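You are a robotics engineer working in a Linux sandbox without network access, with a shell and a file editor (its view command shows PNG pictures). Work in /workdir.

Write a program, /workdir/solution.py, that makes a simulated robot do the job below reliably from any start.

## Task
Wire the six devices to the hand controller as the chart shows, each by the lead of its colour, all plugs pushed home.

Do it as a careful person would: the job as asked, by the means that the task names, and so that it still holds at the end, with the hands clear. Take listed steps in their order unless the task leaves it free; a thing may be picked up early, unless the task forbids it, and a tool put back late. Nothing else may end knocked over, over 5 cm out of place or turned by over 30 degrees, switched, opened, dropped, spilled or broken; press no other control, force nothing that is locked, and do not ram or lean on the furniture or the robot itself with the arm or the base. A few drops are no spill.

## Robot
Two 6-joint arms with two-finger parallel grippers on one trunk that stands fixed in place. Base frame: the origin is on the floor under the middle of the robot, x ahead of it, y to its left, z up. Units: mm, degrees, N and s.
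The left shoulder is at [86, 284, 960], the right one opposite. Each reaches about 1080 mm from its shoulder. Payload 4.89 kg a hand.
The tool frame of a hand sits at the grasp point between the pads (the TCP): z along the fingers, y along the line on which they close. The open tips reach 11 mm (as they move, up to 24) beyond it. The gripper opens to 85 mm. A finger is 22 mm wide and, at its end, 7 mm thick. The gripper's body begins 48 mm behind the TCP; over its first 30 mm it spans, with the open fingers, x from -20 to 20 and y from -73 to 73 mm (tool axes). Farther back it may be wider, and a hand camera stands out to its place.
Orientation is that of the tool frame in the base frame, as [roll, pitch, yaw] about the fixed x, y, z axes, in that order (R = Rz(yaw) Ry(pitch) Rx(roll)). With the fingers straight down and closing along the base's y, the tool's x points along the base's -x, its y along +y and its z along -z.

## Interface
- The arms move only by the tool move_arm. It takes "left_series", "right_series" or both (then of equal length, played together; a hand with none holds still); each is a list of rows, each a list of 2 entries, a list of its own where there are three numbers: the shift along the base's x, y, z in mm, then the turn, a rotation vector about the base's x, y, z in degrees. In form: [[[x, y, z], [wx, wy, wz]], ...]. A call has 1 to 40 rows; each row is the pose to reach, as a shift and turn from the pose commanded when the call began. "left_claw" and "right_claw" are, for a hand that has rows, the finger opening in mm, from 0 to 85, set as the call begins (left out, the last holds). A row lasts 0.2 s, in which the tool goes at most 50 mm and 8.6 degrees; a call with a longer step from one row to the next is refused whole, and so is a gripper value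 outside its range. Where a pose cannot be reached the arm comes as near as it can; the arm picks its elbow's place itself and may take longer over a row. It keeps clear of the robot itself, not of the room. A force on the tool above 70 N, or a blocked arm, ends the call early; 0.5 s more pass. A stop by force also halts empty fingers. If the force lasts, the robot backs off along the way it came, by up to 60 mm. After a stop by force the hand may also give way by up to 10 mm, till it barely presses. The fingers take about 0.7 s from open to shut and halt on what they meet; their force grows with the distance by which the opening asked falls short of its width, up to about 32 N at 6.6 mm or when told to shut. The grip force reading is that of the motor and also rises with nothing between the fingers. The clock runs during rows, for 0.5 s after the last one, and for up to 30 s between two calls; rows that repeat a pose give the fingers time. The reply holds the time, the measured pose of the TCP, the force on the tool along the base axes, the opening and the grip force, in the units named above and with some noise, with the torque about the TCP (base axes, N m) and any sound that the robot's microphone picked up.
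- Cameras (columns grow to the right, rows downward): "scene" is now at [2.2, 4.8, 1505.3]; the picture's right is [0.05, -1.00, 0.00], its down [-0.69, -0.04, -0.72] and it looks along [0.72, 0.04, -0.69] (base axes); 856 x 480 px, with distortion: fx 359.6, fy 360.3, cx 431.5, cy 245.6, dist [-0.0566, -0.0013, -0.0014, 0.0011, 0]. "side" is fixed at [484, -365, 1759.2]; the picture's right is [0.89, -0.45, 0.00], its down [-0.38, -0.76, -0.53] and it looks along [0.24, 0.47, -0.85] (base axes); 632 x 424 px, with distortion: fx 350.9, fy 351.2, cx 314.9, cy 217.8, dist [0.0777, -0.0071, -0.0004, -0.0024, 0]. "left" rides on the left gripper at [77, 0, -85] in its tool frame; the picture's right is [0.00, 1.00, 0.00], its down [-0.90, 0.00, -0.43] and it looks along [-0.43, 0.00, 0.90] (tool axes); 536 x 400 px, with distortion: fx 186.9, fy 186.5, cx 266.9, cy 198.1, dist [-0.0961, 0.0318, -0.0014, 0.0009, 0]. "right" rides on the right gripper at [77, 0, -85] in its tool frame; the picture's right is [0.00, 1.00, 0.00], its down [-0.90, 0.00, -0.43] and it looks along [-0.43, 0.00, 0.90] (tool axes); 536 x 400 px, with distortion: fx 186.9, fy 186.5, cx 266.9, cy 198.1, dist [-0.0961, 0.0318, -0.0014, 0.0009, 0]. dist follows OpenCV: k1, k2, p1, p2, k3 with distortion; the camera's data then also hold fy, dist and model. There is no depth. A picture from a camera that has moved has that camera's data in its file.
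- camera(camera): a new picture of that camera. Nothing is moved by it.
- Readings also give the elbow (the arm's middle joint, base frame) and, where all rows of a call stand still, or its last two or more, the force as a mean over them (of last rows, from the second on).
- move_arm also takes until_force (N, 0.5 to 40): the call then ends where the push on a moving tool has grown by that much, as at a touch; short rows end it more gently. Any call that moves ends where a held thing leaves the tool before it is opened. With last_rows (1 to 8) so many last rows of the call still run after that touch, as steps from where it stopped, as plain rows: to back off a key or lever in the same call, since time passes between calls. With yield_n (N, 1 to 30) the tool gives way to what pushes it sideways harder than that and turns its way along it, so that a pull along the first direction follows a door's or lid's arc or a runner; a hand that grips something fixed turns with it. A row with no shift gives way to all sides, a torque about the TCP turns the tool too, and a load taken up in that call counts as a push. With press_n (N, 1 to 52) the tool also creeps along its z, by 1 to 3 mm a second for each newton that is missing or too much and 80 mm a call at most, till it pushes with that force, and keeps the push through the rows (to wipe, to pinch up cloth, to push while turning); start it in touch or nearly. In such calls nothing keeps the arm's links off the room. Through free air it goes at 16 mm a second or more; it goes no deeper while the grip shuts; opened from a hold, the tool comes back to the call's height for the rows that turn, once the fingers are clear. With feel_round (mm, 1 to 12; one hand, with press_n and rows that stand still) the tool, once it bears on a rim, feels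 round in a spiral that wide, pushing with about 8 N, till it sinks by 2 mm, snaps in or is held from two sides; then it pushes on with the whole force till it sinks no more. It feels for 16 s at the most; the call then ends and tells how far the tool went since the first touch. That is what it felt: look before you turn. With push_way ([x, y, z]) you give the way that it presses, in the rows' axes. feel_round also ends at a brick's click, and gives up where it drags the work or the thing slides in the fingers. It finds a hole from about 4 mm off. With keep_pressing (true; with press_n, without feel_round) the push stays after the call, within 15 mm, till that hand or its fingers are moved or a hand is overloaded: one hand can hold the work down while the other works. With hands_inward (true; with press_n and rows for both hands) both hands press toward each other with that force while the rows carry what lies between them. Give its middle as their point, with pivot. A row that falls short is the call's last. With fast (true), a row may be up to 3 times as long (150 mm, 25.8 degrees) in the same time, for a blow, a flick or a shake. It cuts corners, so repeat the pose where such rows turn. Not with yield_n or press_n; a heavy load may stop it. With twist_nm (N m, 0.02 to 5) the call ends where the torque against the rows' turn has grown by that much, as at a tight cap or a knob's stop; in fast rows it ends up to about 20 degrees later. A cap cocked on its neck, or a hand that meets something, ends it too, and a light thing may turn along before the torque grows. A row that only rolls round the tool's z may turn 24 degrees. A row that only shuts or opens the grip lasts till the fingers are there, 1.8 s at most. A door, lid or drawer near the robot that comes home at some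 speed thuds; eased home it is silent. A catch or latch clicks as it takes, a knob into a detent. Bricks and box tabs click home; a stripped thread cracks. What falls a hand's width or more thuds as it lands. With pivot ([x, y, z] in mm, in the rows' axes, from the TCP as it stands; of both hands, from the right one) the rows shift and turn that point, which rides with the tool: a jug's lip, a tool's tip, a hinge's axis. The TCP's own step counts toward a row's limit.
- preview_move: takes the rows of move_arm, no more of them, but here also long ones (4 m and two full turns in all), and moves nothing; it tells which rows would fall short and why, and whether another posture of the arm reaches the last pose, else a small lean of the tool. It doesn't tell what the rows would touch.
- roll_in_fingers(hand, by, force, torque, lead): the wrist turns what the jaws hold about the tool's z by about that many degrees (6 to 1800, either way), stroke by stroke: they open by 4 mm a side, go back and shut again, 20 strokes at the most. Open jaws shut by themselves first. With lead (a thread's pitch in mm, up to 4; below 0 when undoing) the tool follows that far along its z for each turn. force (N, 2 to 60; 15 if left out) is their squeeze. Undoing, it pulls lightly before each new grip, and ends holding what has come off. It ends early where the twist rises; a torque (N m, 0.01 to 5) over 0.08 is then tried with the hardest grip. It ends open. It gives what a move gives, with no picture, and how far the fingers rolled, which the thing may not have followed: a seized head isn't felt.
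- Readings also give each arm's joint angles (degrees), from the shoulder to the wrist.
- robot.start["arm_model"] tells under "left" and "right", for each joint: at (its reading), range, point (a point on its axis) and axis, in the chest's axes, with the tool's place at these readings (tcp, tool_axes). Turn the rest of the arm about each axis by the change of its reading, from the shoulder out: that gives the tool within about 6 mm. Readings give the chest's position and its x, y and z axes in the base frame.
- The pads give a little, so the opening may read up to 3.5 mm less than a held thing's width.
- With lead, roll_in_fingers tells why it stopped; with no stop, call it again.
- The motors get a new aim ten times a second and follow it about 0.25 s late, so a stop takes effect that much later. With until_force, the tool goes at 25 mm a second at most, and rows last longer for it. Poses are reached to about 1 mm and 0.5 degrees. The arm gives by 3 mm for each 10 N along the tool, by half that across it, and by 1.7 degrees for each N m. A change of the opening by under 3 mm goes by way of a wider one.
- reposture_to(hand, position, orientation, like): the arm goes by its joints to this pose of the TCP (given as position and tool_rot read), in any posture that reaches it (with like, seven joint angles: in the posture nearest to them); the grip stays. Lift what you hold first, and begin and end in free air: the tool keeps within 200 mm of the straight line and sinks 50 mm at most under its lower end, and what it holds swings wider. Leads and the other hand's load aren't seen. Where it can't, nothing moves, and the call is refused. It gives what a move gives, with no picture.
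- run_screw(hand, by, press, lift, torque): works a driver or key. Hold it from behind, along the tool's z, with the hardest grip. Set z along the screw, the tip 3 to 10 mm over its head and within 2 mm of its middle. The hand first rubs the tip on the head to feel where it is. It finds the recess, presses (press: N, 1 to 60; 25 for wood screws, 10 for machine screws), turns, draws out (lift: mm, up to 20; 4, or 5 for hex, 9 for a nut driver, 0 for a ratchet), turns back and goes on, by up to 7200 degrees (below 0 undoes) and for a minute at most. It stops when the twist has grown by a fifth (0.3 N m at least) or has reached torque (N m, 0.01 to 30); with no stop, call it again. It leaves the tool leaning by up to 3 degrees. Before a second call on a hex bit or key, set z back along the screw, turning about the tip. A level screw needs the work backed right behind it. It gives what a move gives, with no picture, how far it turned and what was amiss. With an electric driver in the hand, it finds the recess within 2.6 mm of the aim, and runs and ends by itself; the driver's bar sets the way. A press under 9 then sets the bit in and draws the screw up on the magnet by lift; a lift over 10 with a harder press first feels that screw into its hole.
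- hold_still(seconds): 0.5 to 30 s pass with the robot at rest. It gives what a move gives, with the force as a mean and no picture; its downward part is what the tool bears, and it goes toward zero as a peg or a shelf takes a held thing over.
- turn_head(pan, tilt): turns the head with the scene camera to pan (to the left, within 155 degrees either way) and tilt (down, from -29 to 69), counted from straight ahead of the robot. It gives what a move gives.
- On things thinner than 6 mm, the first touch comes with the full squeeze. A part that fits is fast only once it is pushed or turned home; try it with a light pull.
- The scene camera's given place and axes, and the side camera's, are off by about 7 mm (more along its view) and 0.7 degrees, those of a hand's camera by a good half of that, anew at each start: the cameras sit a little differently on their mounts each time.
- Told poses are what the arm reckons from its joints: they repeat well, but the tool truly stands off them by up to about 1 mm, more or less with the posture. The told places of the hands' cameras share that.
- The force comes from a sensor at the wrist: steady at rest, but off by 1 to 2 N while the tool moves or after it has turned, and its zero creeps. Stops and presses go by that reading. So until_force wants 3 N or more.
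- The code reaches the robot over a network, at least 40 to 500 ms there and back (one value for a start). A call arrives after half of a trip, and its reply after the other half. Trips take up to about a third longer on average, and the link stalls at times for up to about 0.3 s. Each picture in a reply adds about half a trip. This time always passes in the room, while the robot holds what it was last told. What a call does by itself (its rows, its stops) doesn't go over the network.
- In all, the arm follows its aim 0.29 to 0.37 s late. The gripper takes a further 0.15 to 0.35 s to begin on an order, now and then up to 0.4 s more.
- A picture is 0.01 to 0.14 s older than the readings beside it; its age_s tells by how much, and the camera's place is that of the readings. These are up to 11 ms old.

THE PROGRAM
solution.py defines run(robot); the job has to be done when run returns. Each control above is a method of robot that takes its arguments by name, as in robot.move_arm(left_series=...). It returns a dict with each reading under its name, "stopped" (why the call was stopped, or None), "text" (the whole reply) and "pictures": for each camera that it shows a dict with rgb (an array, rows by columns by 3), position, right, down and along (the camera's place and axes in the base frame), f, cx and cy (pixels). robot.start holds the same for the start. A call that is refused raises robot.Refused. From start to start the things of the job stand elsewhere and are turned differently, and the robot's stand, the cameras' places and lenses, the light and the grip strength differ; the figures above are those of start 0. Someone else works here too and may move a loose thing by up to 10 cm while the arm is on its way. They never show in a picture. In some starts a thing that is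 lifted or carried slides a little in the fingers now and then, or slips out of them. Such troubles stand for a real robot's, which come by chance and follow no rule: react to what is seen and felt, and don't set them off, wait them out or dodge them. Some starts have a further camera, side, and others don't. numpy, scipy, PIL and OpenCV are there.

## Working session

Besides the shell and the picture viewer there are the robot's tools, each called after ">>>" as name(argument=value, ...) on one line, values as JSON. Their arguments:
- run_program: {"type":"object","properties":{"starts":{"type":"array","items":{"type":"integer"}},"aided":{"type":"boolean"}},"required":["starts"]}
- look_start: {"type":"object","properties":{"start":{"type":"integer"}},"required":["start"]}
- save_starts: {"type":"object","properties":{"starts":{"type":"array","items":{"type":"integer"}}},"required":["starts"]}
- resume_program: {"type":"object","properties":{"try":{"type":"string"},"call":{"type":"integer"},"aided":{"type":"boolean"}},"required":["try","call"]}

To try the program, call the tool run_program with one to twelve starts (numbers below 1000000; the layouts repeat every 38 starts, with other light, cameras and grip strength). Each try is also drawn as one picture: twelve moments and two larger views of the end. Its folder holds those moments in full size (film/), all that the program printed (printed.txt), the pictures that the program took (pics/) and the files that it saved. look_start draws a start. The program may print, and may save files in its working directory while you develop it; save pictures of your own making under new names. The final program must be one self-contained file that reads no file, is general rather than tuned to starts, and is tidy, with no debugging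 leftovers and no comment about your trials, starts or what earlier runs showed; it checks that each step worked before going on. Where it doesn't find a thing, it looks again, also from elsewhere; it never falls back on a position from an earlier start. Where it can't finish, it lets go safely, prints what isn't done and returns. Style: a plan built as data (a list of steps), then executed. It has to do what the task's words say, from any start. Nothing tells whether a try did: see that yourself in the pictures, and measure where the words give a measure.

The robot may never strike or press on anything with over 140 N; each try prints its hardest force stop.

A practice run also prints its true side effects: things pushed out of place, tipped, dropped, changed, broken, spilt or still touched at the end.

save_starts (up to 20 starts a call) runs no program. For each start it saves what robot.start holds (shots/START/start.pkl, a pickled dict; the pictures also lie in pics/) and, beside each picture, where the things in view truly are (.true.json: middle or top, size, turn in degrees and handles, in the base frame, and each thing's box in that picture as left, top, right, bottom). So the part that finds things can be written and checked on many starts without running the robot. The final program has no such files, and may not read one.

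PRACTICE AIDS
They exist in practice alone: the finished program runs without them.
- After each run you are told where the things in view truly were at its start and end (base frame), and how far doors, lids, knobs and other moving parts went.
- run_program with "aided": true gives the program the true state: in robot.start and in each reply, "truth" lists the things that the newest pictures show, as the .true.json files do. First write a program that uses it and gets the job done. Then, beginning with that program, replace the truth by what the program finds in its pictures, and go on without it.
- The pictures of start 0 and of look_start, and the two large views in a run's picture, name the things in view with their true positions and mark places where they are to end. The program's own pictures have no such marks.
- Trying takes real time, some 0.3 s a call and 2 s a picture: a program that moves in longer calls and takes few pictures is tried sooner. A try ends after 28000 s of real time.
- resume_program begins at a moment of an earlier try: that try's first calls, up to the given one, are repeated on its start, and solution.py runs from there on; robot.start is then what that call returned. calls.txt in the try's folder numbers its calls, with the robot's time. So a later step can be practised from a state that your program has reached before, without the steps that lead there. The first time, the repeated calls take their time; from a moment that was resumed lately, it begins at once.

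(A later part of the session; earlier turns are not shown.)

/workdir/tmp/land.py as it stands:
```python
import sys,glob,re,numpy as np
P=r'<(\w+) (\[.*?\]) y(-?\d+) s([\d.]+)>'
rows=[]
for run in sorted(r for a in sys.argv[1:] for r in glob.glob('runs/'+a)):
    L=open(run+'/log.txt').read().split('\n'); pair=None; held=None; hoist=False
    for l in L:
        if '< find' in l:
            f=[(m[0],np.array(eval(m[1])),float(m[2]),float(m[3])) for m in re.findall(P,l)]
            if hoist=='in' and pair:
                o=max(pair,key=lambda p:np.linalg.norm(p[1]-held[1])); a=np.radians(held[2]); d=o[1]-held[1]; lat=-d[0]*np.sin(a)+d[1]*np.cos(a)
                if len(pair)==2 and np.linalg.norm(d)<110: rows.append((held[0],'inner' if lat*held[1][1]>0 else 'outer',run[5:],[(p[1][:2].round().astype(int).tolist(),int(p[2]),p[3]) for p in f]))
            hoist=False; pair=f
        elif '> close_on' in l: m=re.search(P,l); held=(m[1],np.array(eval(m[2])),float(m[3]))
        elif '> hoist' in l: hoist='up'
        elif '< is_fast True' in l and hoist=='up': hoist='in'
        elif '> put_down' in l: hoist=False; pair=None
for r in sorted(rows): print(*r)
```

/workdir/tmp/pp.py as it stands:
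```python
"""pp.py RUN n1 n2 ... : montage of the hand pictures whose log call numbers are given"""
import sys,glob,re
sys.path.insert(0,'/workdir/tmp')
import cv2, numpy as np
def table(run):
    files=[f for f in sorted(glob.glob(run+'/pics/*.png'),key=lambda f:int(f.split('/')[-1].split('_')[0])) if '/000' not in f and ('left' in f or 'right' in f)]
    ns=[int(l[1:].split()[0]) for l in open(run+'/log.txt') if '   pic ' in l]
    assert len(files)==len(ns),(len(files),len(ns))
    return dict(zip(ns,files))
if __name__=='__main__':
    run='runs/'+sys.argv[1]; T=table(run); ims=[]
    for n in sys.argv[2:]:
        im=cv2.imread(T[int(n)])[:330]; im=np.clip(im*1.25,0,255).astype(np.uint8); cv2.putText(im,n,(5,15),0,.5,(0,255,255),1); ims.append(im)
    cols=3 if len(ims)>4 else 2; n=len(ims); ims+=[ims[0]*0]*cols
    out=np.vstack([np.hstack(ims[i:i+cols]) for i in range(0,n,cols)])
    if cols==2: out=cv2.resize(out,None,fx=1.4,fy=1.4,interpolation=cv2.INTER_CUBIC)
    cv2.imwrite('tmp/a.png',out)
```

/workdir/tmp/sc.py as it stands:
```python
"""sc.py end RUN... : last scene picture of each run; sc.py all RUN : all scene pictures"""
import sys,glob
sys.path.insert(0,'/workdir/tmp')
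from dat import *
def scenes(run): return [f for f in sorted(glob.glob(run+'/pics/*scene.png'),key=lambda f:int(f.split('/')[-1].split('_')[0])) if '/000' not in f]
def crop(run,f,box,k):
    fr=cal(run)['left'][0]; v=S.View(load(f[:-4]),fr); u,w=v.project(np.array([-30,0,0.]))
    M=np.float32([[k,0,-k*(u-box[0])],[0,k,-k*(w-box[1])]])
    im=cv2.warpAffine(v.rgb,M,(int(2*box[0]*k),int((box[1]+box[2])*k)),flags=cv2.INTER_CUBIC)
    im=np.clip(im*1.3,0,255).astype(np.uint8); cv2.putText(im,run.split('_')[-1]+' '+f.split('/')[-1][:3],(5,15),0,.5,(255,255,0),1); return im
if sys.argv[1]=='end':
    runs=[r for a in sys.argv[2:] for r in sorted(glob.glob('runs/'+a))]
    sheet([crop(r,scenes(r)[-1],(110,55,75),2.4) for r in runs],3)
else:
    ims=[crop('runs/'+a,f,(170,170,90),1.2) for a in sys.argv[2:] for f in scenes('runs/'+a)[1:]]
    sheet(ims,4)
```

>>> run_program(starts=[0,2,8,34,3,5], aided=true)

```text
start 0: the program ran to its end; ended at 813 s after 320 calls; force stops 0; side effects: none; picture: runs/014_start0/film.png
truly, at the start (base frame, mm): yellow lead middle [804.0, -214.0, 743.0]; yellow plug middle [898.0, -218.0, 746.0], turned -105.0 degrees; yellow plug middle [935.0, -263.0, 746.0], turned -98.0 degrees; blue lead middle [829.0, 420.0, 743.0]; blue plug middle [919.0, 423.0, 747.0], turned -76.0 degrees; blue plug middle [964.0, 469.0, 747.0], turned -76.0 degrees; white lead middle [823.0, 657.0, 742.0]; white plug middle [901.0, 615.0, 745.0], turned -105.0 degrees; white plug middle [963.0, 634.0, 745.0], turned -105.0 degrees; black lead middle [807.0, -159.0, 743.0]; black plug middle [883.0, -120.0, 745.0], turned -76.0 degrees; black plug middle [948.0, -135.0, 745.0], turned -80.0 degrees; green lead middle [670.0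, 521.0, 742.0]; green plug middle [760.0, 511.0, 746.0], turned -84.0 degrees; green plug middle [811.0, 550.0, 746.0], turned -84.0 degrees; red lead middle [656.0, -311.0, 742.0]
truly, at the end (base frame, mm): yellow lead middle [720.0, 264.0, 776.0]; yellow plug middle [777.0, 173.0, 772.0], turned -90.0 degrees; yellow plug middle [841.0, 340.0, 825.0], turned -90.0 degrees; blue lead middle [717.0, 281.0, 772.0]; blue plug middle [841.0, 263.0, 825.0], turned -90.0 degrees; blue plug middle [776.0, 264.0, 772.0], turned -90.0 degrees; white lead middle [702.0, 147.0, 774.0]; white plug middle [774.0, 81.0, 772.0], turned -90.0 degrees; white plug middle [838.0, 187.0, 826.0], turned -90.0 degrees; black lead middle [701.0, 154.0, 773.0]; black plug middle [774.0, 219.0, 773.0], turned -90.0 degrees; black plug middle [839.0, 112.0, 825.0], turned -90.0 degrees; green lead middle [706.0, 63.0, 773.0]; green plug middle [777.0, 35.0, 772.0], turned -90.0 degrees; green plug middle [841.0, 36.0, 825.0], turned -90.0 degrees; red lead middle [707.0, 34.0, 772.0]
All twelve plugs are home.
clock 812.5 calls 320

start 2: the program ran to its end; ended at 773 s after 329 calls; force stops 0; side effects: none; picture: runs/014_start2/film.png
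truly, at the start (base frame, mm): yellow lead middle [835.0, -452.0, 743.0]; yellow plug middle [914.0, -410.0, 746.0], turned -77.0 degrees; yellow plug middle [977.0, -428.0, 746.0], turned -75.0 degrees; blue lead middle [673.0, 220.0, 742.0]; blue plug middle [763.0, 219.0, 747.0], turned -78.0 degrees; blue plug middle [810.0, 264.0, 747.0], turned -78.0 degrees; white lead middle [702.0, 397.0, 742.0]; white plug middle [782.0, 360.0, 745.0], turned -102.0 degrees; white plug middle [843.0, 382.0, 745.0], turned -102.0 degrees; black lead middle [803.0, -371.0, 742.0]; black plug middle [874.0, -318.0, 745.0], turned -67.0 degrees; black plug middle [938.0, -328.0, 745.0], turned -67.0 degrees; green lead middle [753.0, 324.0, 742.0]; green plug middle [842.0, 305.0, 746.0], turned -89.0 degrees; green plug middle [897.0, 340.0, 746.0], turned -89.0 degrees; red lead middle [798.0, -482.0, 743.0]
truly, at the end (base frame, mm): yellow lead middle [720.0, 64.0, 777.0]; yellow plug middle [777.0, -27.0, 772.0], turned -90.0 degrees; yellow plug middle [841.0, 140.0, 825.0], turned -90.0 degrees; blue lead middle [704.0, 88.0, 773.0]; blue plug middle [776.0, 64.0, 772.0], turned -90.0 degrees; blue plug middle [840.0, 64.0, 826.0], turned -90.0 degrees; white lead middle [701.0, -53.0, 774.0]; white plug middle [774.0, -120.0, 772.0], turned -90.0 degrees; white plug middle [837.0, -13.0, 826.0], turned -90.0 degrees; black lead middle [701.0, -45.0, 773.0]; black plug middle [774.0, 18.0, 772.0], turned -90.0 degrees; black plug middle [838.0, -89.0, 825.0], turned -90.0 degrees; green lead middle [706.0, -137.0, 773.0]; green plug middle [777.0, -165.0, 772.0], turned -90.0 degrees; green plug middle [841.0, -164.0, 825.0], turned -90.0 degrees; red lead middle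 [707.0, -167.0, 772.0]
All twelve plugs are home.
clock 772.9 calls 329

start 8: the program ran to its end; ended at 830 s after 339 calls; force stops 0; side effects: none; picture: runs/014_start8/film.png
truly, at the start (base frame, mm): yellow lead middle [663.0, -436.0, 744.0]; yellow plug middle [727.0, -371.0, 746.0], turned -58.0 degrees; yellow plug middle [796.0, -379.0, 746.0], turned -62.0 degrees; blue lead middle [650.0, 259.0, 742.0]; blue plug middle [735.0, 230.0, 747.0], turned -96.0 degrees; blue plug middle [793.0, 257.0, 747.0], turned -96.0 degrees; white lead middle [754.0, 533.0, 742.0]; white plug middle [818.0, 472.0, 745.0], turned -121.0 degrees; white plug middle [883.0, 473.0, 745.0], turned -121.0 degrees; black lead middle [841.0, -301.0, 742.0]; black plug middle [929.0, -300.0, 745.0], turned -103.0 degrees; black plug middle [975.0, -345.0, 745.0], turned -103.0 degrees; green lead middle [822.0, 434.0, 742.0]; green plug middle [885.0, 370.0, 746.0], turned -127.0 degrees; green plug middle [949.0, 364.0, 746.0], turned -127.0 degrees; red lead middle [689.0, -460.0, 744.0]
truly, at the end (base frame, mm): yellow lead middle [719.0, 113.0, 777.0]; yellow plug middle [777.0, 23.0, 772.0], turned -90.0 degrees; yellow plug middle [841.0, 190.0, 825.0], turned -90.0 degrees; blue lead middle [705.0, 135.0, 769.0]; blue plug middle [777.0, 115.0, 772.0], turned -90.0 degrees; blue plug middle [841.0, 114.0, 825.0], turned -90.0 degrees; white lead middle [701.0, -3.0, 775.0]; white plug middle [774.0, -69.0, 772.0], turned -90.0 degrees; white plug middle [838.0, 38.0, 826.0], turned -90.0 degrees; black lead middle [719.0, -15.0, 778.0]; black plug middle [838.0, -38.0, 825.0], turned -90.0 degrees; black plug middle [775.0, 69.0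, 772.0], turned -90.0 degrees; green lead middle [711.0, -100.0, 766.0]; green plug middle [777.0, -115.0, 772.0], turned -90.0 degrees; green plug middle [841.0, -114.0, 825.0], turned -90.0 degrees; red lead middle [706.0, -110.0, 774.0]
TOUCH READER: the plug did not go home in TOUCH READER
All twelve plugs are home.
clock 829.9 calls 339

start 34: the program ran to its end; ended at 907 s after 375 calls; force stops 0; side effects: none; picture: runs/014_start34/film.png
truly, at the start (base frame, mm): yellow lead middle [679.0, -317.0, 742.0]; yellow plug middle [767.0, -298.0, 746.0], turned -91.0 degrees; yellow plug middle [822.0, -333.0, 746.0], turned -91.0 degrees; blue lead middle [680.0, 382.0, 743.0]; blue plug middle [757.0, 336.0, 747.0], turned -108.0 degrees; blue plug middle [820.0, 351.0, 747.0], turned -108.0 degrees; white lead middle [768.0, 506.0, 744.0]; white plug middle [857.0, 505.0, 746.0], turned -75.0 degrees; white plug middle [902.0, 552.0, 745.0], turned -81.0 degrees; black lead middle [631.0, -195.0, 742.0]; black plug middle [719.0, -195.0, 745.0], turned -103.0 degrees; black plug middle [765.0, -240.0, 745.0], turned -103.0 degrees; green lead middle [786.0, 482.0, 744.0]; green plug middle [851.0, 422.0, 746.0], turned -120.0 degrees; green plug middle [918.0, 423.0, 746.0], turned -115.0 degrees; red lead middle [682.0, -387.0, 742.0]
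truly, at the end (base frame, mm): yellow lead middle [718.0, 165.0, 777.0]; yellow plug middle [777.0, 73.0, 772.0], turned -90.0 degrees; yellow plug middle [841.0, 240.0, 825.0], turned -90.0 degrees; blue lead middle [708.0, 190.0, 769.0]; blue plug middle [777.0, 165.0, 772.0], turned -90.0 degrees; blue plug middle [840.0, 164.0, 826.0], turned -90.0 degrees; white lead middle [701.0, 49.0, 774.0]; white plug middle [774.0, -19.0, 771.0], turned -91.0 degrees; white plug middle [838.0, 88.0, 826.0], turned -90.0 degrees; black lead middle [701.0, 55.0, 772.0]; black plug middle [774.0, 118.0, 771.0], turned -90.0 degrees; black plug middle [838.0, 11.0, 825.0], turned -90.0 degrees; green lead middle [705.0, -41.0, 773.0]; green plug middle [777.0, -65.0, 772.0], turned -90.0 degrees; green plug middle [841.0, -64.0, 825.0], turned -90.0 degrees; red lead middle [706.0, -64.0, 771.0]
FORCE SENSOR: the plug did not go home in FORCE SENSOR
the yellow lead to RING LIGHT: the grip on the yellow plug reads 16.4 mm
RING LIGHT: the plug did not go home in RING LIGHT
All twelve plugs are home.
clock 907.2 calls 375

start 3: the program ran to its end; ended at 819 s after 316 calls; force stops 0; side effects: none; picture: runs/014_start3/film.png
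truly, at the start (base frame, mm): yellow lead middle [861.0, -456.0, 743.0]; yellow plug middle [948.0, -423.0, 746.0], turned -96.0 degrees; yellow plug middle [999.0, -463.0, 746.0], turned -96.0 degrees; blue lead middle [720.0, 227.0, 743.0]; blue plug middle [809.0, 211.0, 747.0], turned -88.0 degrees; blue plug middle [862.0, 247.0, 747.0], turned -88.0 degrees; white lead middle [652.0, 327.0, 744.0]; white plug middle [741.0, 339.0, 746.0], turned -67.0 degrees; white plug middle [776.0, 394.0, 745.0], turned -73.0 degrees; black lead middle [651.0, -442.0, 742.0]; black plug middle [721.0, -389.0, 745.0], turned -66.0 degrees; black plug middle [785.0, -398.0, 745.0], turned -66.0 degrees; green lead middle [610.0, 340.0, 742.0]; green plug middle [671.0, 277.0, 747.0], turned -118.0 degrees; green plug middle [744.0, 277.0, 746.0], turned -118.0 degrees; red lead middle [801.0, -601.0, 742.0]
truly, at the end (base frame, mm): yellow lead middle [721.0, 12.0, 781.0]; yellow plug middle [777.0, -77.0, 772.0], turned -90.0 degrees; yellow plug middle [841.0, 90.0, 825.0], turned -90.0 degrees; blue lead middle [705.0, 39.0, 771.0]; blue plug middle [776.0, 15.0, 771.0], turned -90.0 degrees; blue plug middle [840.0, 14.0, 825.0], turned -90.0 degrees; white lead middle [701.0, -103.0, 774.0]; white plug middle [774.0, -169.0, 772.0], turned -90.0 degrees; white plug middle [837.0, -62.0, 826.0], turned -89.0 degrees; black lead middle [701.0, -95.0, 773.0]; black plug middle [774.0, -31.0, 772.0], turned -90.0 degrees; black plug middle [838.0, -138.0, 825.0], turned -90.0 degrees; green lead middle [707.0, -185.0, 773.0]; green plug middle [777.0, -215.0, 772.0], turned -90.0 degrees; green plug middle [841.0, -214.0, 825.0], turned -90.0 degrees; red lead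 middle [706.0, -216.0, 774.0]
All twelve plugs are home.
clock 818.4 calls 316

start 5: the program ran to its end; ended at 1551 s after 782 calls; force stops 0; side effects: none; picture: runs/014_start5/film.png
truly, at the start (base frame, mm): yellow lead middle [876.0, -400.0, 744.0]; yellow plug middle [954.0, -361.0, 746.0], turned -68.0 degrees; yellow plug middle [1018.0, -372.0, 746.0], turned -68.0 degrees; blue lead middle [751.0, 345.0, 743.0]; blue plug middle [832.0, 304.0, 747.0], turned -104.0 degrees; blue plug middle [893.0, 324.0, 747.0], turned -104.0 degrees; white lead middle [771.0, 439.0, 744.0]; white plug middle [863.0, 426.0, 746.0], turned -84.0 degrees; white plug middle [906.0, 467.0, 745.0], turned -93.0 degrees; black lead middle [867.0, -368.0, 742.0]; black plug middle [929.0, -300.0, 745.0], turned -52.0 degrees; black plug middle [986.0, -297.0, 745.0], turned -52.0 degrees; green lead middle [752.0, 417.0, 744.0]; green plug middle [828.0, 370.0, 746.0], turned -107.0 degrees; green plug middle [894.0, 388.0, 746.0], turned -108.0 degrees; red lead middle [817.0, -472.0, 742.0]
truly, at the end (base frame, mm): yellow lead middle [768.0, 113.0, 778.0]; yellow plug middle [827.0, 23.0, 772.0], turned -90.0 degrees; yellow plug middle [891.0, 190.0, 825.0], turned -90.0 degrees; blue lead middle [753.0, 135.0, 772.0]; blue plug middle [827.0, 115.0, 772.0], turned -90.0 degrees; blue plug middle [891.0, 114.0, 825.0], turned -90.0 degrees; white lead middle [754.0, 456.0, 757.0]; white plug middle [719.0, 375.0, 748.0], turned -135.0 degrees; white plug middle [745.0, 317.0, 748.0], turned 36.0 degrees; black lead middle [751.0, 5.0, 773.0]; black plug middle [825.0, 69.0, 772.0], turned -90.0 degrees; black plug middle [888.0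, -38.0, 825.0], turned -90.0 degrees; green lead middle [757.0, -84.0, 774.0]; green plug middle [827.0, -115.0, 772.0], turned -90.0 degrees; green plug middle [891.0, -114.0, 825.0], turned -90.0 degrees; red lead middle [757.0, -116.0, 772.0]
the white lead to PALM: the white plug is not where it was seen
the white lead to PALM: the white plug is not where it was seen
the white lead to PALM: the white plug is not where it was seen
the white lead to PALM: the grip on the white plug reads 11.3 mm
clock 1551.3 calls 782
```

```bash
cd /workdir && python tmp/sc.py end '014_*'; python tmp/land.py '014_*'
```

```text
black inner 014_start0 [([110, 465], -15, 0.86), ([172, 483], -16, 0.9)]
black inner 014_start2 [([-8, 410], -12, 0.85), ([53, 431], -12, 0.86)]
black inner 014_start3 [([-59, 436], 40, 0.84), ([-44, 482], 29, 0.85)]
black inner 014_start34 [([75, 451], 27, 0.85), ([113, 499], 22, 0.85)]
black inner 014_start5 [([-69, 404], -84, 0.57), ([-42, 366], -73, 0.68)]
black outer 014_start8 [([27, 472], -31, 0.89), ([92, 473], -31, 0.91)]
blue inner 014_start2 [([-78, 380], 70, 0.91)]
blue inner 014_start3 [([-76, 374], 73, 0.91)]
blue inner 014_start34 [([-70, 382], 73, 0.89)]
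blue inner 014_start5 [([-110, 391], 78, 0.92)]
blue inner 014_start8 [([-78, 381], 69, 0.91)]
blue outer 014_start0 [([-99, 399], 103, 0.93)]
green inner 014_start0 [([-75, 165], 74, 0.89)]
green inner 014_start2 [([-72, 165], 73, 0.89)]
green inner 014_start3 [([-66, 171], 73, 0.88)]
green inner 014_start34 [([-68, 168], 73, 0.86)]
green inner 014_start5 [([-86, 180], 76, 0.88)]
green inner 014_start8 [([-92, 215], 83, 0.88)]
red inner 014_start0 [([-77, -299], -74, 0.9)]
red inner 014_start2 [([-82, -302], -73, 0.89)]
red inner 014_start3 [([-60, -342], -118, 0.91)]
red inner 014_start34 [([-71, -301], -69, 0.88)]
red inner 014_start5 [([-70, -297], -73, 0.9)]
red inner 014_start8 [([-76, -298], -74, 0.88)]
white inner 014_start0 [([-97, 201], 67, 0.77)]
white inner 014_start2 [([-125, 204], 81, 0.89)]
white inner 014_start3 [([-94, 224], 70, 0.92)]
white inner 014_start34 [([-107, 215], 72, 0.89)]
white inner 014_start8 [([-112, 206], 74, 0.91)]
yellow inner 014_start0 [([-68, -260], -71, 0.92)]
yellow inner 014_start2 [([-79, -257], -68, 0.9)]
yellow inner 014_start3 [([-52, -252], -76, 0.92)]
yellow inner 014_start34 [([-66, -298], -63, 0.91)]
yellow inner 014_start5 [([-91, -244], -70, 0.94)]
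yellow inner 014_start8 [([-71, -258], -70, 0.91)]
```

View /workdir/tmp/a.png

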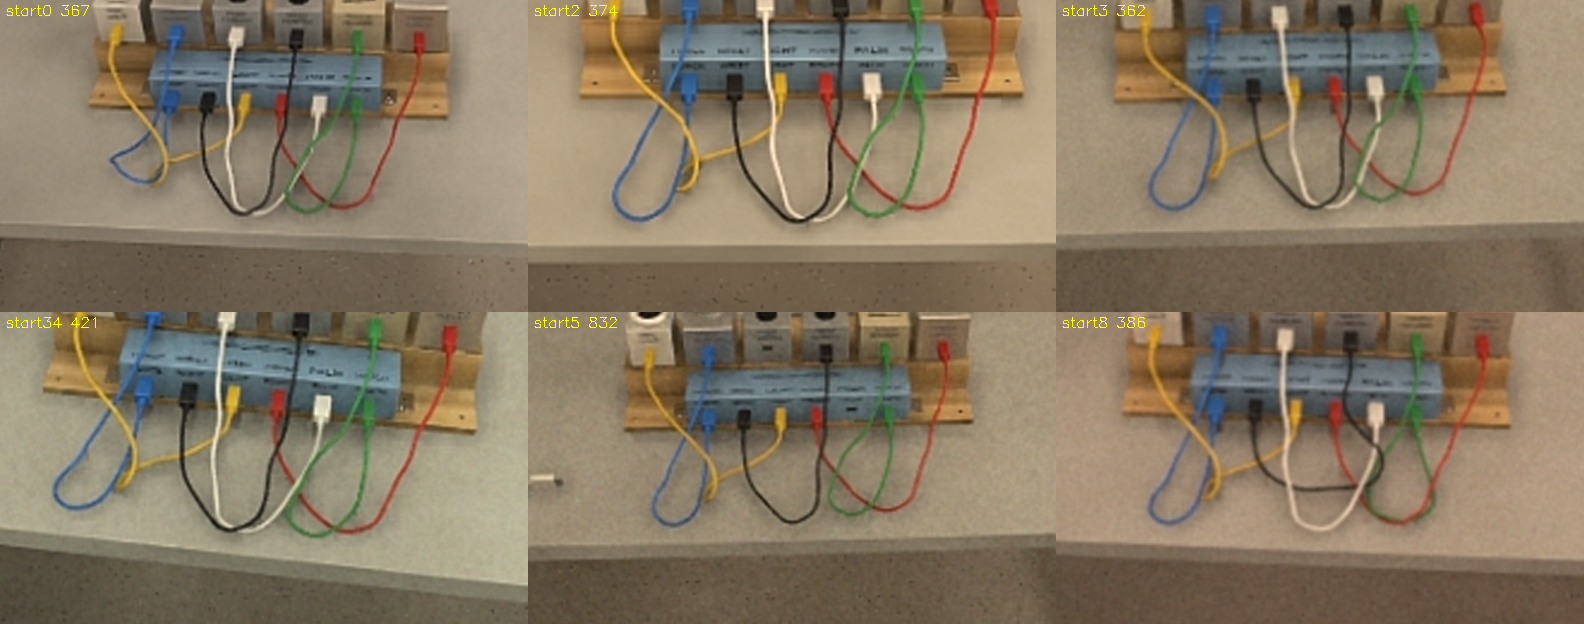

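```bash
cd /workdir && cat > tmp/lg.sh <<'EOF'
#!/bin/bash
# lg.sh RUN FROM TO [v]
if [ -n "$4" ]; then awk -F'[][ ]' -v a=$2 -v b=$3 '$2>=a && $2<=b' runs/$1/log.txt | cut -c1-190
else awk -F'[][ ]' -v a=$2 -v b=$3 '$2>=a && $2<=b' runs/$1/log.txt | grep -v "   go \|> find\|> close_on\|PRINT\| scene" | cut -c1-170; fi
EOF
chmod +x tmp/lg.sh; grep -n "== fill" runs/014_start5/log.txt | cut -c1-50 | tr '\n' ' '; echo; tmp/lg.sh 014_start5 40 150 | grep -v "is_fast\|> insert"
```

```text
27:[050 74] == fill TOUCH 0 49:[071 139] == fill TOUCH READER 0 69:[090 180] == fill FORCE 0 91:[112 244] == fill FORCE SENSOR 0 112:[130 282] == fill LIGHT 0 134:[152 347] == fill RING LIGHT 0 154:[171 390] == fill POWER 0 174:[193 453] == fill POWER SUPPLY 0 194:[212 492] == fill WRIST 0 217:[233 552] == fill PALM 0 236:[256 592] == fill PALM 1 256:[278 630] == fill PALM 2 276:[300 668] == fill PALM 3 298:[327 716] == fill PALM 4 323:[354 768] == fill PALM 5 343:[376 805] == fill PALM 6 368:[403 856] == fill PALM 7 388:[425 894] == fill PALM 8 409:[452 944] == fill PALM 9 435:[479 996] == fill PALM CAMERA 0 456:[501 1033] == fill PALM CAMERA 1 482:[528 1085] == fill PALM CAMERA 2 503:[550 1123] == fill PALM CAMERA 3 522:[571 1157] == fill PALM CAMERA 4 543:[600 1215] == fill PALM CAMERA 5 567:[627 1267] == fill PALM CAMERA 6 587:[649 1304] == fill PALM CAMERA 7 607:[671 1342] == fill PALM CAMERA 8 627:[693 1380] == fill PALM CAMERA 9 647:[720 1430] == fill WRIST CAMERA 0 674:[750 1493] == fill PALM 0 
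[041 59]    pic right <[-40.0, -29.7, 70.3] y-0 l45> w 85.1
[043 61]    pic right <[-30.4, -29.5, 130.2] y-0 l15> w 85.1
[043 61] CAL right [838.8228524215617, 0.1193026949151301, 740.8728550373764, -0.030320578611299335, -2.863228783141849, 0.19680513151064313, -3.164026448224428, -0.30796
[046 67]    pic right <[-40.6, -299.9, 175.0] y0 l5> w 85.1
[048 71]    pic right <[110.0, -399.7, 174.9] y0 l15> w 85.1
[050 74]    pic right <[-40.4, -479.6, 175.2] y0 l5> w 85.1
[050 74] == fill TOUCH 0
[053 82]    pic left <[32.2, 379.9, 174.9] y-0 l5> w 85.1
[053 82]       true green [52.4, 387.9, 5.7] -17.9
[053 82] < find [<green [-14.0, 370.8, 6.0] y-17 s0.90>, <green [50.6, 388.8, 6.0] y-17 s0.88>]
[053 82] > examine <left l20 c1.5> <green [-14.0, 370.8, 6.0] y-17 s0.90>
[055 85]    pic left <[-15.2, 371.2, 65.3] y-17 l20> w 26.5
[055 85]       true green [-13.6, 369.8, 5.7] -16.9
[055 85] < examine [<green [-14.9, 371.1, 6.0] y-17 s0.89>, ]
[058 91] > hoist <left l20 c1.5> <green [-15.0, -115.0, 32.0] y0 s0.00> [-85.0, 160.0, 0.0]
[071 139] == fill TOUCH READER 0
[074 143]    pic left <[-60.0, 160.8, 174.3] y0 l5> w 85.1
[074 143] < find [<green [-86.0, 180.1, 6.0] y76 s0.88>]
[075 147] > examine <right l20 c1.5> <green [-86.0, 180.1, 6.0] y76 s0.88>
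[077 152]    pic right <[-86.2, 179.6, 65.4] y76 l20> w 26.0
[077 152]       true green [-85.4, 180.9, 5.1] 77.0
[077 152] < examine [<green [-86.0, 180.0, 6.0] y76 s0.90>, ]
[090 180] == fill FORCE 0
[094 188]    pic left <[35.0, 315.5, 174.4] y0 l5> w 85.1
[094 188]       true blue [52.9, 321.4, 6.7] -2.9
[094 188] < find [<blue [-9.9, 305.2, 7.0] y-14 s0.95>, <blue [51.0, 322.7, 7.0] y-3 s0.91>]
[094 188] > examine <left l20 c1.5> <blue [-9.9, 305.2, 7.0] y-14 s0.95>
[096 191]    pic left <[-11.3, 306.0, 64.2] y-14 l20> w 29.9
[096 191]       true blue [-9.0, 303.6, 6.7] -13.9
[096 191] < examine [<blue [-10.0, 305.3, 7.0] y-14 s0.92>, ]
[099 198] > hoist <left l20 c4.5> <blue [-15.0, 115.0, 32.0] y0 s0.00> [-85.0, 390.0, 0.0]
[112 244] == fill FORCE SENSOR 0
[115 248]    pic left <[-59.9, 390.8, 174.7] y0 l5> w 85.1
[115 248]       true white [-71.6, 404.7, 7.7] -74.9
[115 248] < find [<blue [-109.8, 390.8, 7.0] y78 s0.92>]
[115 248] > examine <left l20 c1.5> <blue [-109.8, 390.8, 7.0] y78 s0.92>
[117 253]    pic left <[-110.2, 391.2, 65.0] y78 l20> w 30.4
[117 253]       true blue [-109.0, 389.6, 6.7] 79.1
[117 253] < examine [<blue [-110.5, 390.1, 7.0] y79 s0.93>, ]
[130 282] == fill LIGHT 0
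[134 291]    pic right <[119.8, -366.4, 174.7] y0 l15> w 85.1
[134 291]       true yellow [113.5, -361.8, 5.1] 22.0
[134 291] < find [<yellow [112.4, -361.9, 6.0] y22 s0.94>, <yellow [175.4, -372.7, 6.0] y22 s0.90>]
[134 291] > examine <right l20 c1.5> <yellow [112.4, -361.9, 6.0] y22 s0.94>
[136 294]    pic right <[111.7, -360.9, 64.6] y22 l20> w 26.5
[136 294]       true yellow [113.5, -361.8, 5.1] 22.0
[136 294] < examine [<yellow [112.1, -361.5, 6.0] y22 s0.92>, ]
[139 300] > hoist <right l20 c1.5> <yellow [-15.0, 23.0, 32.0] y0 s0.00> [-85.0, -252.0, 0.0]
```

```bash
cd /workdir && tmp/lg.sh 014_start5 233 430 | grep -v "pic .*w 85"; python tmp/pp.py 014_start5 94 96 115 $(grep "pic" runs/014_start5/log.txt | awk -F'[][ ]' '$2>=233 && $2<=260{print $2+0}' | head -3 | tr '\n' ' ')
```

```text
[233 552] == fill PALM 0
[252 584] < find [<white [-68.7, 404.2, 5.5] y-84 s0.57>, <white [-41.6, 365.9, 5.5] y-73 s0.68>]
[253 587] > examine <left l20 c1.5> <white [-68.7, 404.2, 5.5] y-84 s0.57>
[255 592]    pic left <[-68.3, 406.3, 64.8] y-83 l20> w 30.8
[255 592]       true white [-71.6, 404.7, 7.7] -74.9
[255 592] !! examine the white plug is not where it was seen
[256 592] > let_go 
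[256 592] == fill PALM 1
[259 598]       true white [-43.9, 357.6, 7.7] 126.1
[274 622] < find [<white [-41.9, 365.8, 5.5] y-74 s0.68>, <white [-69.2, 407.6, 5.5] y-85 s0.58>]
[275 626] > examine <left l20 c1.5> <white [-41.9, 365.8, 5.5] y-74 s0.68>
[277 630]    pic left <[-41.9, 367.5, 65.0] y-73 l20> w 31.5
[277 630]       true white [-43.9, 357.6, 7.7] 126.1
[277 630] !! examine the white plug is not where it was seen
[278 630] > let_go 
[278 630] == fill PALM 2
[281 636]    pic left <[-40.3, 387.3, 174.9] y-0 l5> w 84.9
[281 636]       true white [-43.9, 357.6, 7.7] 126.1
[283 638]    pic left <[-39.6, 301.1, 175.3] y-0 l5> w 84.9
[285 641]    pic left <[-39.5, 481.4, 175.1] y-0 l5> w 84.9
[287 644]    pic left <[110.2, 400.7, 174.7] y-0 l15> w 84.9
[289 647]    pic left <[-39.7, 1.2, 174.8] y0 l5> w 84.9
[296 660] < find [<white [-45.2, 364.9, 5.5] y-81 s0.68>, <white [-69.0, 405.9, 5.5] y-83 s0.55>]
[297 663] > examine <left l20 c1.5> <white [-45.2, 364.9, 5.5] y-81 s0.68>
[299 668]    pic left <[-44.6, 367.0, 64.8] y-81 l20> w 30.8
[299 668]       true white [-43.9, 357.6, 7.7] 126.1
[299 668] !! examine the white plug is not where it was seen
[300 668] > let_go 
[300 668] == fill PALM 3
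[303 673]       true white [-43.9, 357.6, 7.7] 126.1
[318 697] < find [<white [-41.6, 365.3, 5.5] y-73 s0.68>]
[318 697] > drag  <white [-41.6, 365.3, 5.5] y-73 s0.68>
[321 704]       true white [-71.6, 404.7, 7.7] -74.9
[321 704] < best_spot <white [-71.6, 335.3, 5.5] y-73 s0.68>
[327 716] == fill PALM 4
[330 722]       true white [-65.9, 328.5, 7.7] 129.1
[345 746] < find [<white [-108.4, 383.2, 5.5] y-92 s0.60>, <white [-64.0, 328.5, 5.5] y-69 s0.66>]
[346 749] > examine <left l20 c1.5> <white [-108.4, 383.2, 5.5] y-92 s0.60>
[348 754]    pic left <[-108.0, 384.2, 64.8] y-92 l20> w 30.8
[348 754]       true white [-110.2, 380.9, 7.7] -16.9
[348 754] < examine [<white [-113.7, 375.4, 5.5] y89 s0.63>, ]
[352 766] !! close_on the grip on the white plug reads 11.3 mm
[353 766] > let_go 
[354 768] == fill PALM 5
[357 774]       true white [-65.9, 328.5, 7.7] 131.1
[372 798] < find [<white [-63.5, 327.4, 5.5] y-68 s0.66>, <white [-111.6, 380.3, 5.5] y-91 s0.59>]
[373 801] > examine <left l20 c1.5> <white [-63.5, 327.4, 5.5] y-68 s0.66>
[375 805]    pic left <[-64.0, 328.2, 64.9] y-68 l20> w 30.8
[375 805]       true white [-65.9, 328.5, 7.7] 131.1
[375 805] !! examine the white plug is not where it was seen
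[376 805] > let_go 
[376 805] == fill PALM 6
[379 811]    pic left <[-60.3, 353.7, 175.3] y0 l5> w 84.9
[379 811]       true white [-65.9, 328.5, 7.7] 131.1
[381 813]    pic left <[-40.1, 299.7, 175.0] y0 l5> w 84.9
[383 816]    pic left <[-39.9, 480.0, 175.3] y0 l5> w 84.9
[385 818]    pic left <[110.2, 399.4, 174.9] y0 l15> w 84.9
[387 822]    pic left <[-40.2, 0.0, 174.9] y-0 l5> w 84.9
[394 835] < find [<white [-111.7, 380.8, 5.5] y-91 s0.63>, <white [-63.7, 328.9, 5.5] y-68 s0.68>]
[395 838] > examine <left l20 c1.5> <white [-111.7, 380.8, 5.5] y-91 s0.63>
[397 843]    pic left <[-112.5, 381.6, 65.1] y-91 l20> w 31.5
[397 843]       true white [-113.2, 380.9, 7.7] -23.9
[397 843] < examine [<white [-116.8, 375.0, 5.5] y90 s0.62>, ]
[401 855] !! close_on the grip on the white plug reads 11.3 mm
[402 855] > let_go 
[403 856] == fill PALM 7
[406 862]       true white [-66.0, 328.5, 7.7] 139.1
[421 886] < find [<white [-64.0, 328.9, 5.5] y-68 s0.66>, <white [-115.1, 381.8, 5.5] y-91 s0.60>]
[422 890] > examine <left l20 c1.5> <white [-64.0, 328.9, 5.5] y-68 s0.66>
[424 894]    pic left <[-64.4, 329.5, 64.9] y-68 l20> w 30.8
[424 894]       true white [-66.0, 328.5, 7.7] 139.1
[424 894] !! examine the white plug is not where it was seen
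[425 894] > let_go 
[425 894] == fill PALM 8
[428 899]       true white [-66.0, 328.5, 7.7] 139.1
```

View /workdir/tmp/a.png

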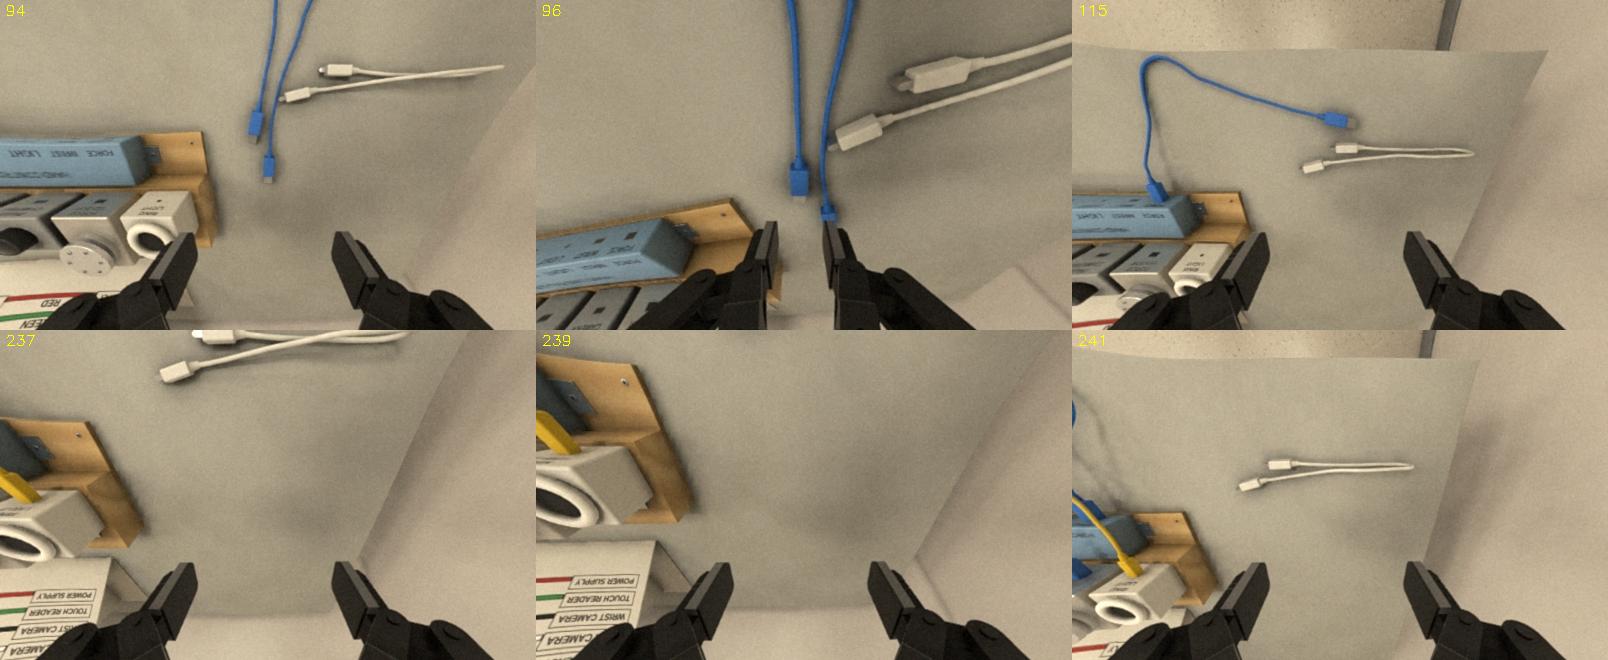

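```bash
cd /workdir && python tmp/pp.py 014_start5 53 55 255 277 && cat tmp/cross2.py | head -50
```

```text
import sys; sys.path.insert(0,'tmp')
from dat import *
ims=[]
for s,px,py in ((0,632,205),(2,1505-820,190),(8,712,655-380),(14,1480-820,590-380),(16,632,925-760),(19,1530-820,995-760),(28,200,1320-1140),(34,930-820,1350-1140)):
    run=f'runs/006_start{s}'; vs=views(run)
    c=S.MAP[::-1,::-1][60+py,110+px]
    L=[v for v in vs if 'left' in v.name][-3:]+[v for v in vs if 'right' in v.name][-3:]
    L=[v for v in L if 0<v.project(c)[1]<250]
    v=min(L,key=lambda v:np.linalg.norm(v.eye-c))
    g=S.grid(c[0]+np.arange(60,-60,-.3),c[1]+np.arange(60,-60,-.3),3)
    uv=v.project(g).astype(np.float32)
    im=cv2.remap(v.rgb,uv[...,0],uv[...,1],cv2.INTER_CUBIC); cv2.putText(im,str(s),(5,25),0,1,(255,0,0),2); ims.append(np.clip(im*1.3,0,255))
sheet(ims,4)
```

View /workdir/tmp/a.png

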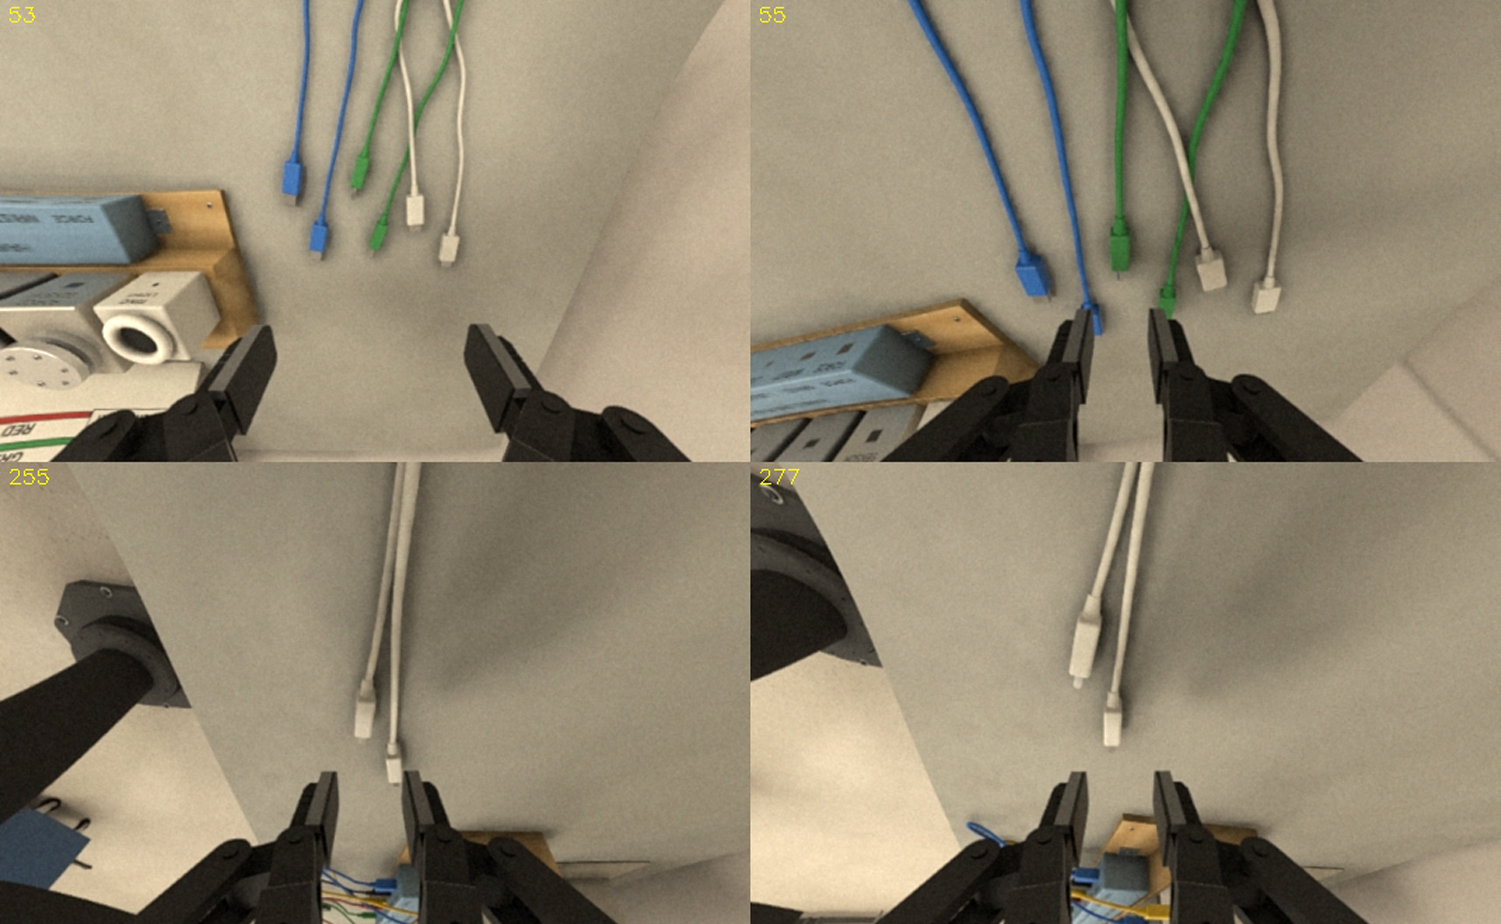

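```bash
cd /workdir && grep -n "!!" runs/014_start{8,34}/log.txt | cut -c1-150; tmp/lg.sh 014_start8 70 95 v | grep -v "> find\|> close\|PRINT"; echo; tmp/lg.sh 014_start34 112 135 v | grep -v "> find\|> close\|PRINT";  echo; tmp/lg.sh 014_start34 172 210 v | grep -v "> find\|> close\|PRINT"
```

```text
runs/014_start8/log.txt:67:[086 198] !! insert the plug did not go home in TOUCH READER
runs/014_start34/log.txt:114:[125 286] !! insert the plug did not go home in FORCE SENSOR
runs/014_start34/log.txt:179:[182 424] !! close_on the grip on the yellow plug reads 16.4 mm
runs/014_start34/log.txt:204:[201 488] !! insert the plug did not go home in RING LIGHT
[070 147]    go l <[-16.6, -114.9, 31.6] y-0 l20> F [0.1, 0.2, 0.2] w 24.8 {'claw': 25.0} 
[071 148] == fill TOUCH READER 0
[074 152]    pic left <[-59.7, 160.8, 175.1] y0 l5> w 84.8
[074 152] < find [<green [-91.8, 215.3, 6.0] y83 s0.88>]
[074 152] > examine <left l20 c1.5> <green [-91.8, 215.3, 6.0] y83 s0.88>
[075 158]    go l <[-91.9, 214.4, 65.1] y83 l20> F [-2.4, 1.7, 1.3] w 26.0 {'claw': 26} 
[076 158]    pic left <[-91.9, 214.4, 65.1] y83 l20> w 26.0
[076 158]       true green [-94.6, 218.2, 6.8] -5.9
[076 158] < examine [<green [-92.8, 216.4, 6.0] y84 s0.92>, ]
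[078 162]    go l <[-92.6, 215.6, 5.5] y84 l20> F [0.2, -0.7, 0.4] w 26.0 {'until_force': 7} 
[079 164]    go l <[-92.7, 215.6, 5.6] y84 l20> F [0.5, -0.8, 0.6] w 12.0 {'claw': 0} 
[079 164] > insert <left l20 c1.5> TOUCH READER 0
[083 177]    go l <[26.8, -113.5, 84.4] y0 l20> F [1.3, -1.0, -1.9] w 12.0 {} 
[084 181]    go l <[53.2, -114.1, 84.5] y0 l19> F [-2.0, 0.4, -0.6] w 12.0 {'until_force': 17} the force on the tool ch
[085 195]    go l <[52.6, -113.7, 85.6] y-1 l15> F [-2.0, -0.7, 0.0] w 12.0 {'feel_round': 5} it sank and bears again,
[085 195] > draw_out <left l20 c1.5> TOUCH READER
[086 198]    go l <[18.9, -113.6, 83.8] y-0 l20> F [0.3, -0.5, 0.2] w 12.0 {} 
[086 198] !! insert the plug did not go home in TOUCH READER
[086 198] > put_down  <left l20 c1.5> TOUCH READER
[086 198] < best_spot <green [-85.0, 135.0, 6.0] y75 s0.00>
[086 198] > lay <left l20 c1.5> <green [-85.0, 135.0, 6.0] y75 s0.00>
[090 208]    go l <[-84.7, 134.2, 5.4] y75 l20> F [0.1, -0.4, -0.3] w 12.0 {'until_force': 6} 
[091 210]    go l <[-84.7, 134.2, 5.4] y75 l20> F [0.3, 0.0, 0.0] w 24.8 {'claw': 25.0} 
[092 211] scene
[093 211] == fill TOUCH READER 1

[113 248]    pic left <[-59.7, 391.6, 174.7] y0 l5> w 85.3
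[113 248]       true blue [-72.2, 382.0, 10.5] 72.2
[113 248] < find [<blue [-70.5, 381.7, 7.0] y73 s0.89>]
[113 248] > examine <left l20 c1.5> <blue [-70.5, 381.7, 7.0] y73 s0.89>
[114 252]    go l <[-70.8, 382.3, 64.8] y74 l20> F [2.3, -0.8, 0.6] w 30.4 {'claw': 30} 
[115 252]    pic left <[-70.8, 382.3, 64.8] y74 l20> w 30.4
[115 252]       true blue [-72.2, 382.0, 10.5] 72.2
[115 252] < examine [<blue [-72.0, 383.8, 7.0] y72 s0.89>, ]
[117 257]    go l <[-72.3, 384.1, 5.0] y72 l20> F [-0.0, 0.3, -0.4] w 30.4 {'until_force': 7} 
[118 259]    go l <[-72.4, 384.1, 5.3] y72 l20> F [-1.2, 0.8, 0.4] w 16.0 {'claw': 0} 
[118 259] > insert <left l20 c1.5> FORCE SENSOR 0
[122 271]    go l <[28.3, 115.3, 83.1] y0 l20> F [-2.0, 1.0, -1.2] w 16.0 {} 
[123 273]    go l <[39.3, 114.3, 83.5] y0 l20> F [0.1, -2.6, 0.3] w 16.0 {'until_force': 17} the force on the tool ch
[124 283]    go l <[45.5, 113.0, 83.4] y2 l18> F [-1.2, 0.9, 0.0] w 16.0 {'feel_round': 5} it sank and bears again,
[124 283] > draw_out <left l20 c1.5> FORCE SENSOR
[125 286]    go l <[18.1, 113.8, 83.5] y0 l20> F [1.3, -0.4, 0.2] w 16.0 {} 
[125 286] !! insert the plug did not go home in FORCE SENSOR
[125 286] > put_down  <left l20 c1.5> FORCE SENSOR
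[125 286] < best_spot <blue [-85.0, 330.0, 7.0] y75 s0.00>
[125 286] > lay <left l20 c1.5> <blue [-85.0, 330.0, 7.0] y75 s0.00>
[129 296]    go l <[-84.9, 329.2, 6.0] y75 l20> F [0.3, -0.7, 0.4] w 16.0 {'until_force': 6} 
[130 298]    go l <[-84.9, 329.2, 6.0] y75 l20> F [0.6, -0.6, 0.1] w 28.8 {'claw': 29.0} 
[131 299] scene
[132 299] == fill FORCE SENSOR 1
[135 305]    pic left <[-59.7, 329.7, 175.2] y0 l5> w 85.3
[135 305]       true blue [-85.8, 326.9, 7.5] 76.2
[135 305] < find [<blue [-85.0, 327.1, 7.0] y76 s0.91>]
[135 305] > examine <left l20 c1.5> <blue [-85.0, 327.1, 7.0] y76 s0.91>

[172 403]    go r <[-16.3, 23.3, 31.5] y0 l20> F [0.1, -0.4, 0.3] w 25.2 {'claw': 25.0} 
[173 404] == fill RING LIGHT 0
[176 408]    pic right <[-59.9, -251.9, 174.9] y-0 l5> w 85.3
[176 408]       true black [-71.0, -243.6, 3.6] -12.9
[176 408] < find [<yellow [-66.3, -298.0, 6.0] y-63 s0.91>]
[177 412] > examine <left l20 c1.5> <yellow [-66.3, -298.0, 6.0] y-63 s0.91>
[178 417]    go l <[-66.1, -296.5, 64.8] y-63 l20> F [-2.4, 1.5, 0.0] w 25.6 {'claw': 26} 
[179 417]    pic left <[-66.1, -296.5, 64.8] y-63 l20> w 25.6
[179 417]       true yellow [-63.1, -299.6, 5.5] -149.8
[179 417] < examine [<yellow [-65.3, -298.6, 6.0] y-60 s0.91>, ]
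[181 422]    go l <[-65.2, -297.6, 8.7] y-60 l20> F [-0.2, 1.0, -1.1] w 25.6 {'until_force': 7} 
[182 424]    go l <[-65.1, -297.6, 8.8] y-60 l20> F [-0.0, 1.1, -0.5] w 16.4 {'claw': 0} 
[182 424] !! close_on the grip on the yellow plug reads 16.4 mm
[182 424] scene
[183 424] > let_go 
[184 426]    go l <[-65.2, -297.6, 8.8] y-60 l20> F [-0.0, 1.0, -0.7] w 30.0 {'claw': 29.4} 
[184 426] == fill RING LIGHT 1
[188 436]    pic right <[-51.5, -297.9, 175.3] y-0 l5> w 85.3
[188 436]       true yellow [-66.3, -295.7, 6.6] -63.9
[188 436]       true black [-26.9, -290.5, 3.6] -12.9
[188 436] < find [<yellow [-65.3, -296.4, 6.0] y-65 s0.86>]
[189 440] > examine <left l20 c1.5> <yellow [-65.3, -296.4, 6.0] y-65 s0.86>
[190 445]    go l <[-65.3, -294.8, 65.1] y-65 l20> F [-0.7, 1.6, -0.8] w 26.0 {'claw': 26} 
[191 445]    pic left <[-65.3, -294.8, 65.1] y-65 l20> w 26.0
[191 445]       true yellow [-64.7, -296.8, 7.5] -63.8
[191 445] < examine [<yellow [-64.4, -297.6, 6.0] y-63 s0.90>, ]
[193 449]    go l <[-64.5, -296.7, 8.5] y-63 l20> F [-0.8, -0.0, 1.4] w 26.0 {'until_force': 7} 
[194 451]    go l <[-64.5, -296.6, 8.6] y-63 l20> F [0.2, -0.3, 0.7] w 12.0 {'claw': 0} 
[194 451] > insert <left l20 c4.5> RING LIGHT 0
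[198 465]    go l <[27.9, 189.9, 87.6] y0 l20> F [1.7, -0.9, -0.4] w 12.0 {} 
[199 468]    go l <[42.2, 189.8, 87.5] y0 l20> F [0.4, -0.4, -0.1] w 12.0 {'until_force': 17} the force on the tool ch
[200 485]    go l <[42.9, 188.4, 88.6] y3 l13> F [-2.1, 0.6, 0.9] w 12.0 {'feel_round': 5} it sank and bears again,
[200 485] > draw_out <left l20 c4.5> RING LIGHT
[201 488]    go l <[18.1, 189.6, 87.6] y0 l20> F [0.4, 0.5, -0.8] w 12.0 {} 
[201 488] !! insert the plug did not go home in RING LIGHT
[201 488] > put_down  <left l20 c4.5> RING LIGHT
[201 488] < best_spot <yellow [-85.0, -195.0, 6.0] y0 s0.00>
[201 488] > lay <left l20 c4.5> <yellow [-85.0, -195.0, 6.0] y0 s0.00>
[205 498]    go l <[-85.4, -195.1, 8.8] y-0 l20> F [0.7, 0.1, 0.0] w 12.0 {'until_force': 6} 
[206 500]    go l <[-85.5, -195.1, 8.9] y-0 l20> F [0.1, -0.1, 0.3] w 25.2 {'claw': 25.0} 
[207 501] scene
[208 501] == fill RING LIGHT 2
```

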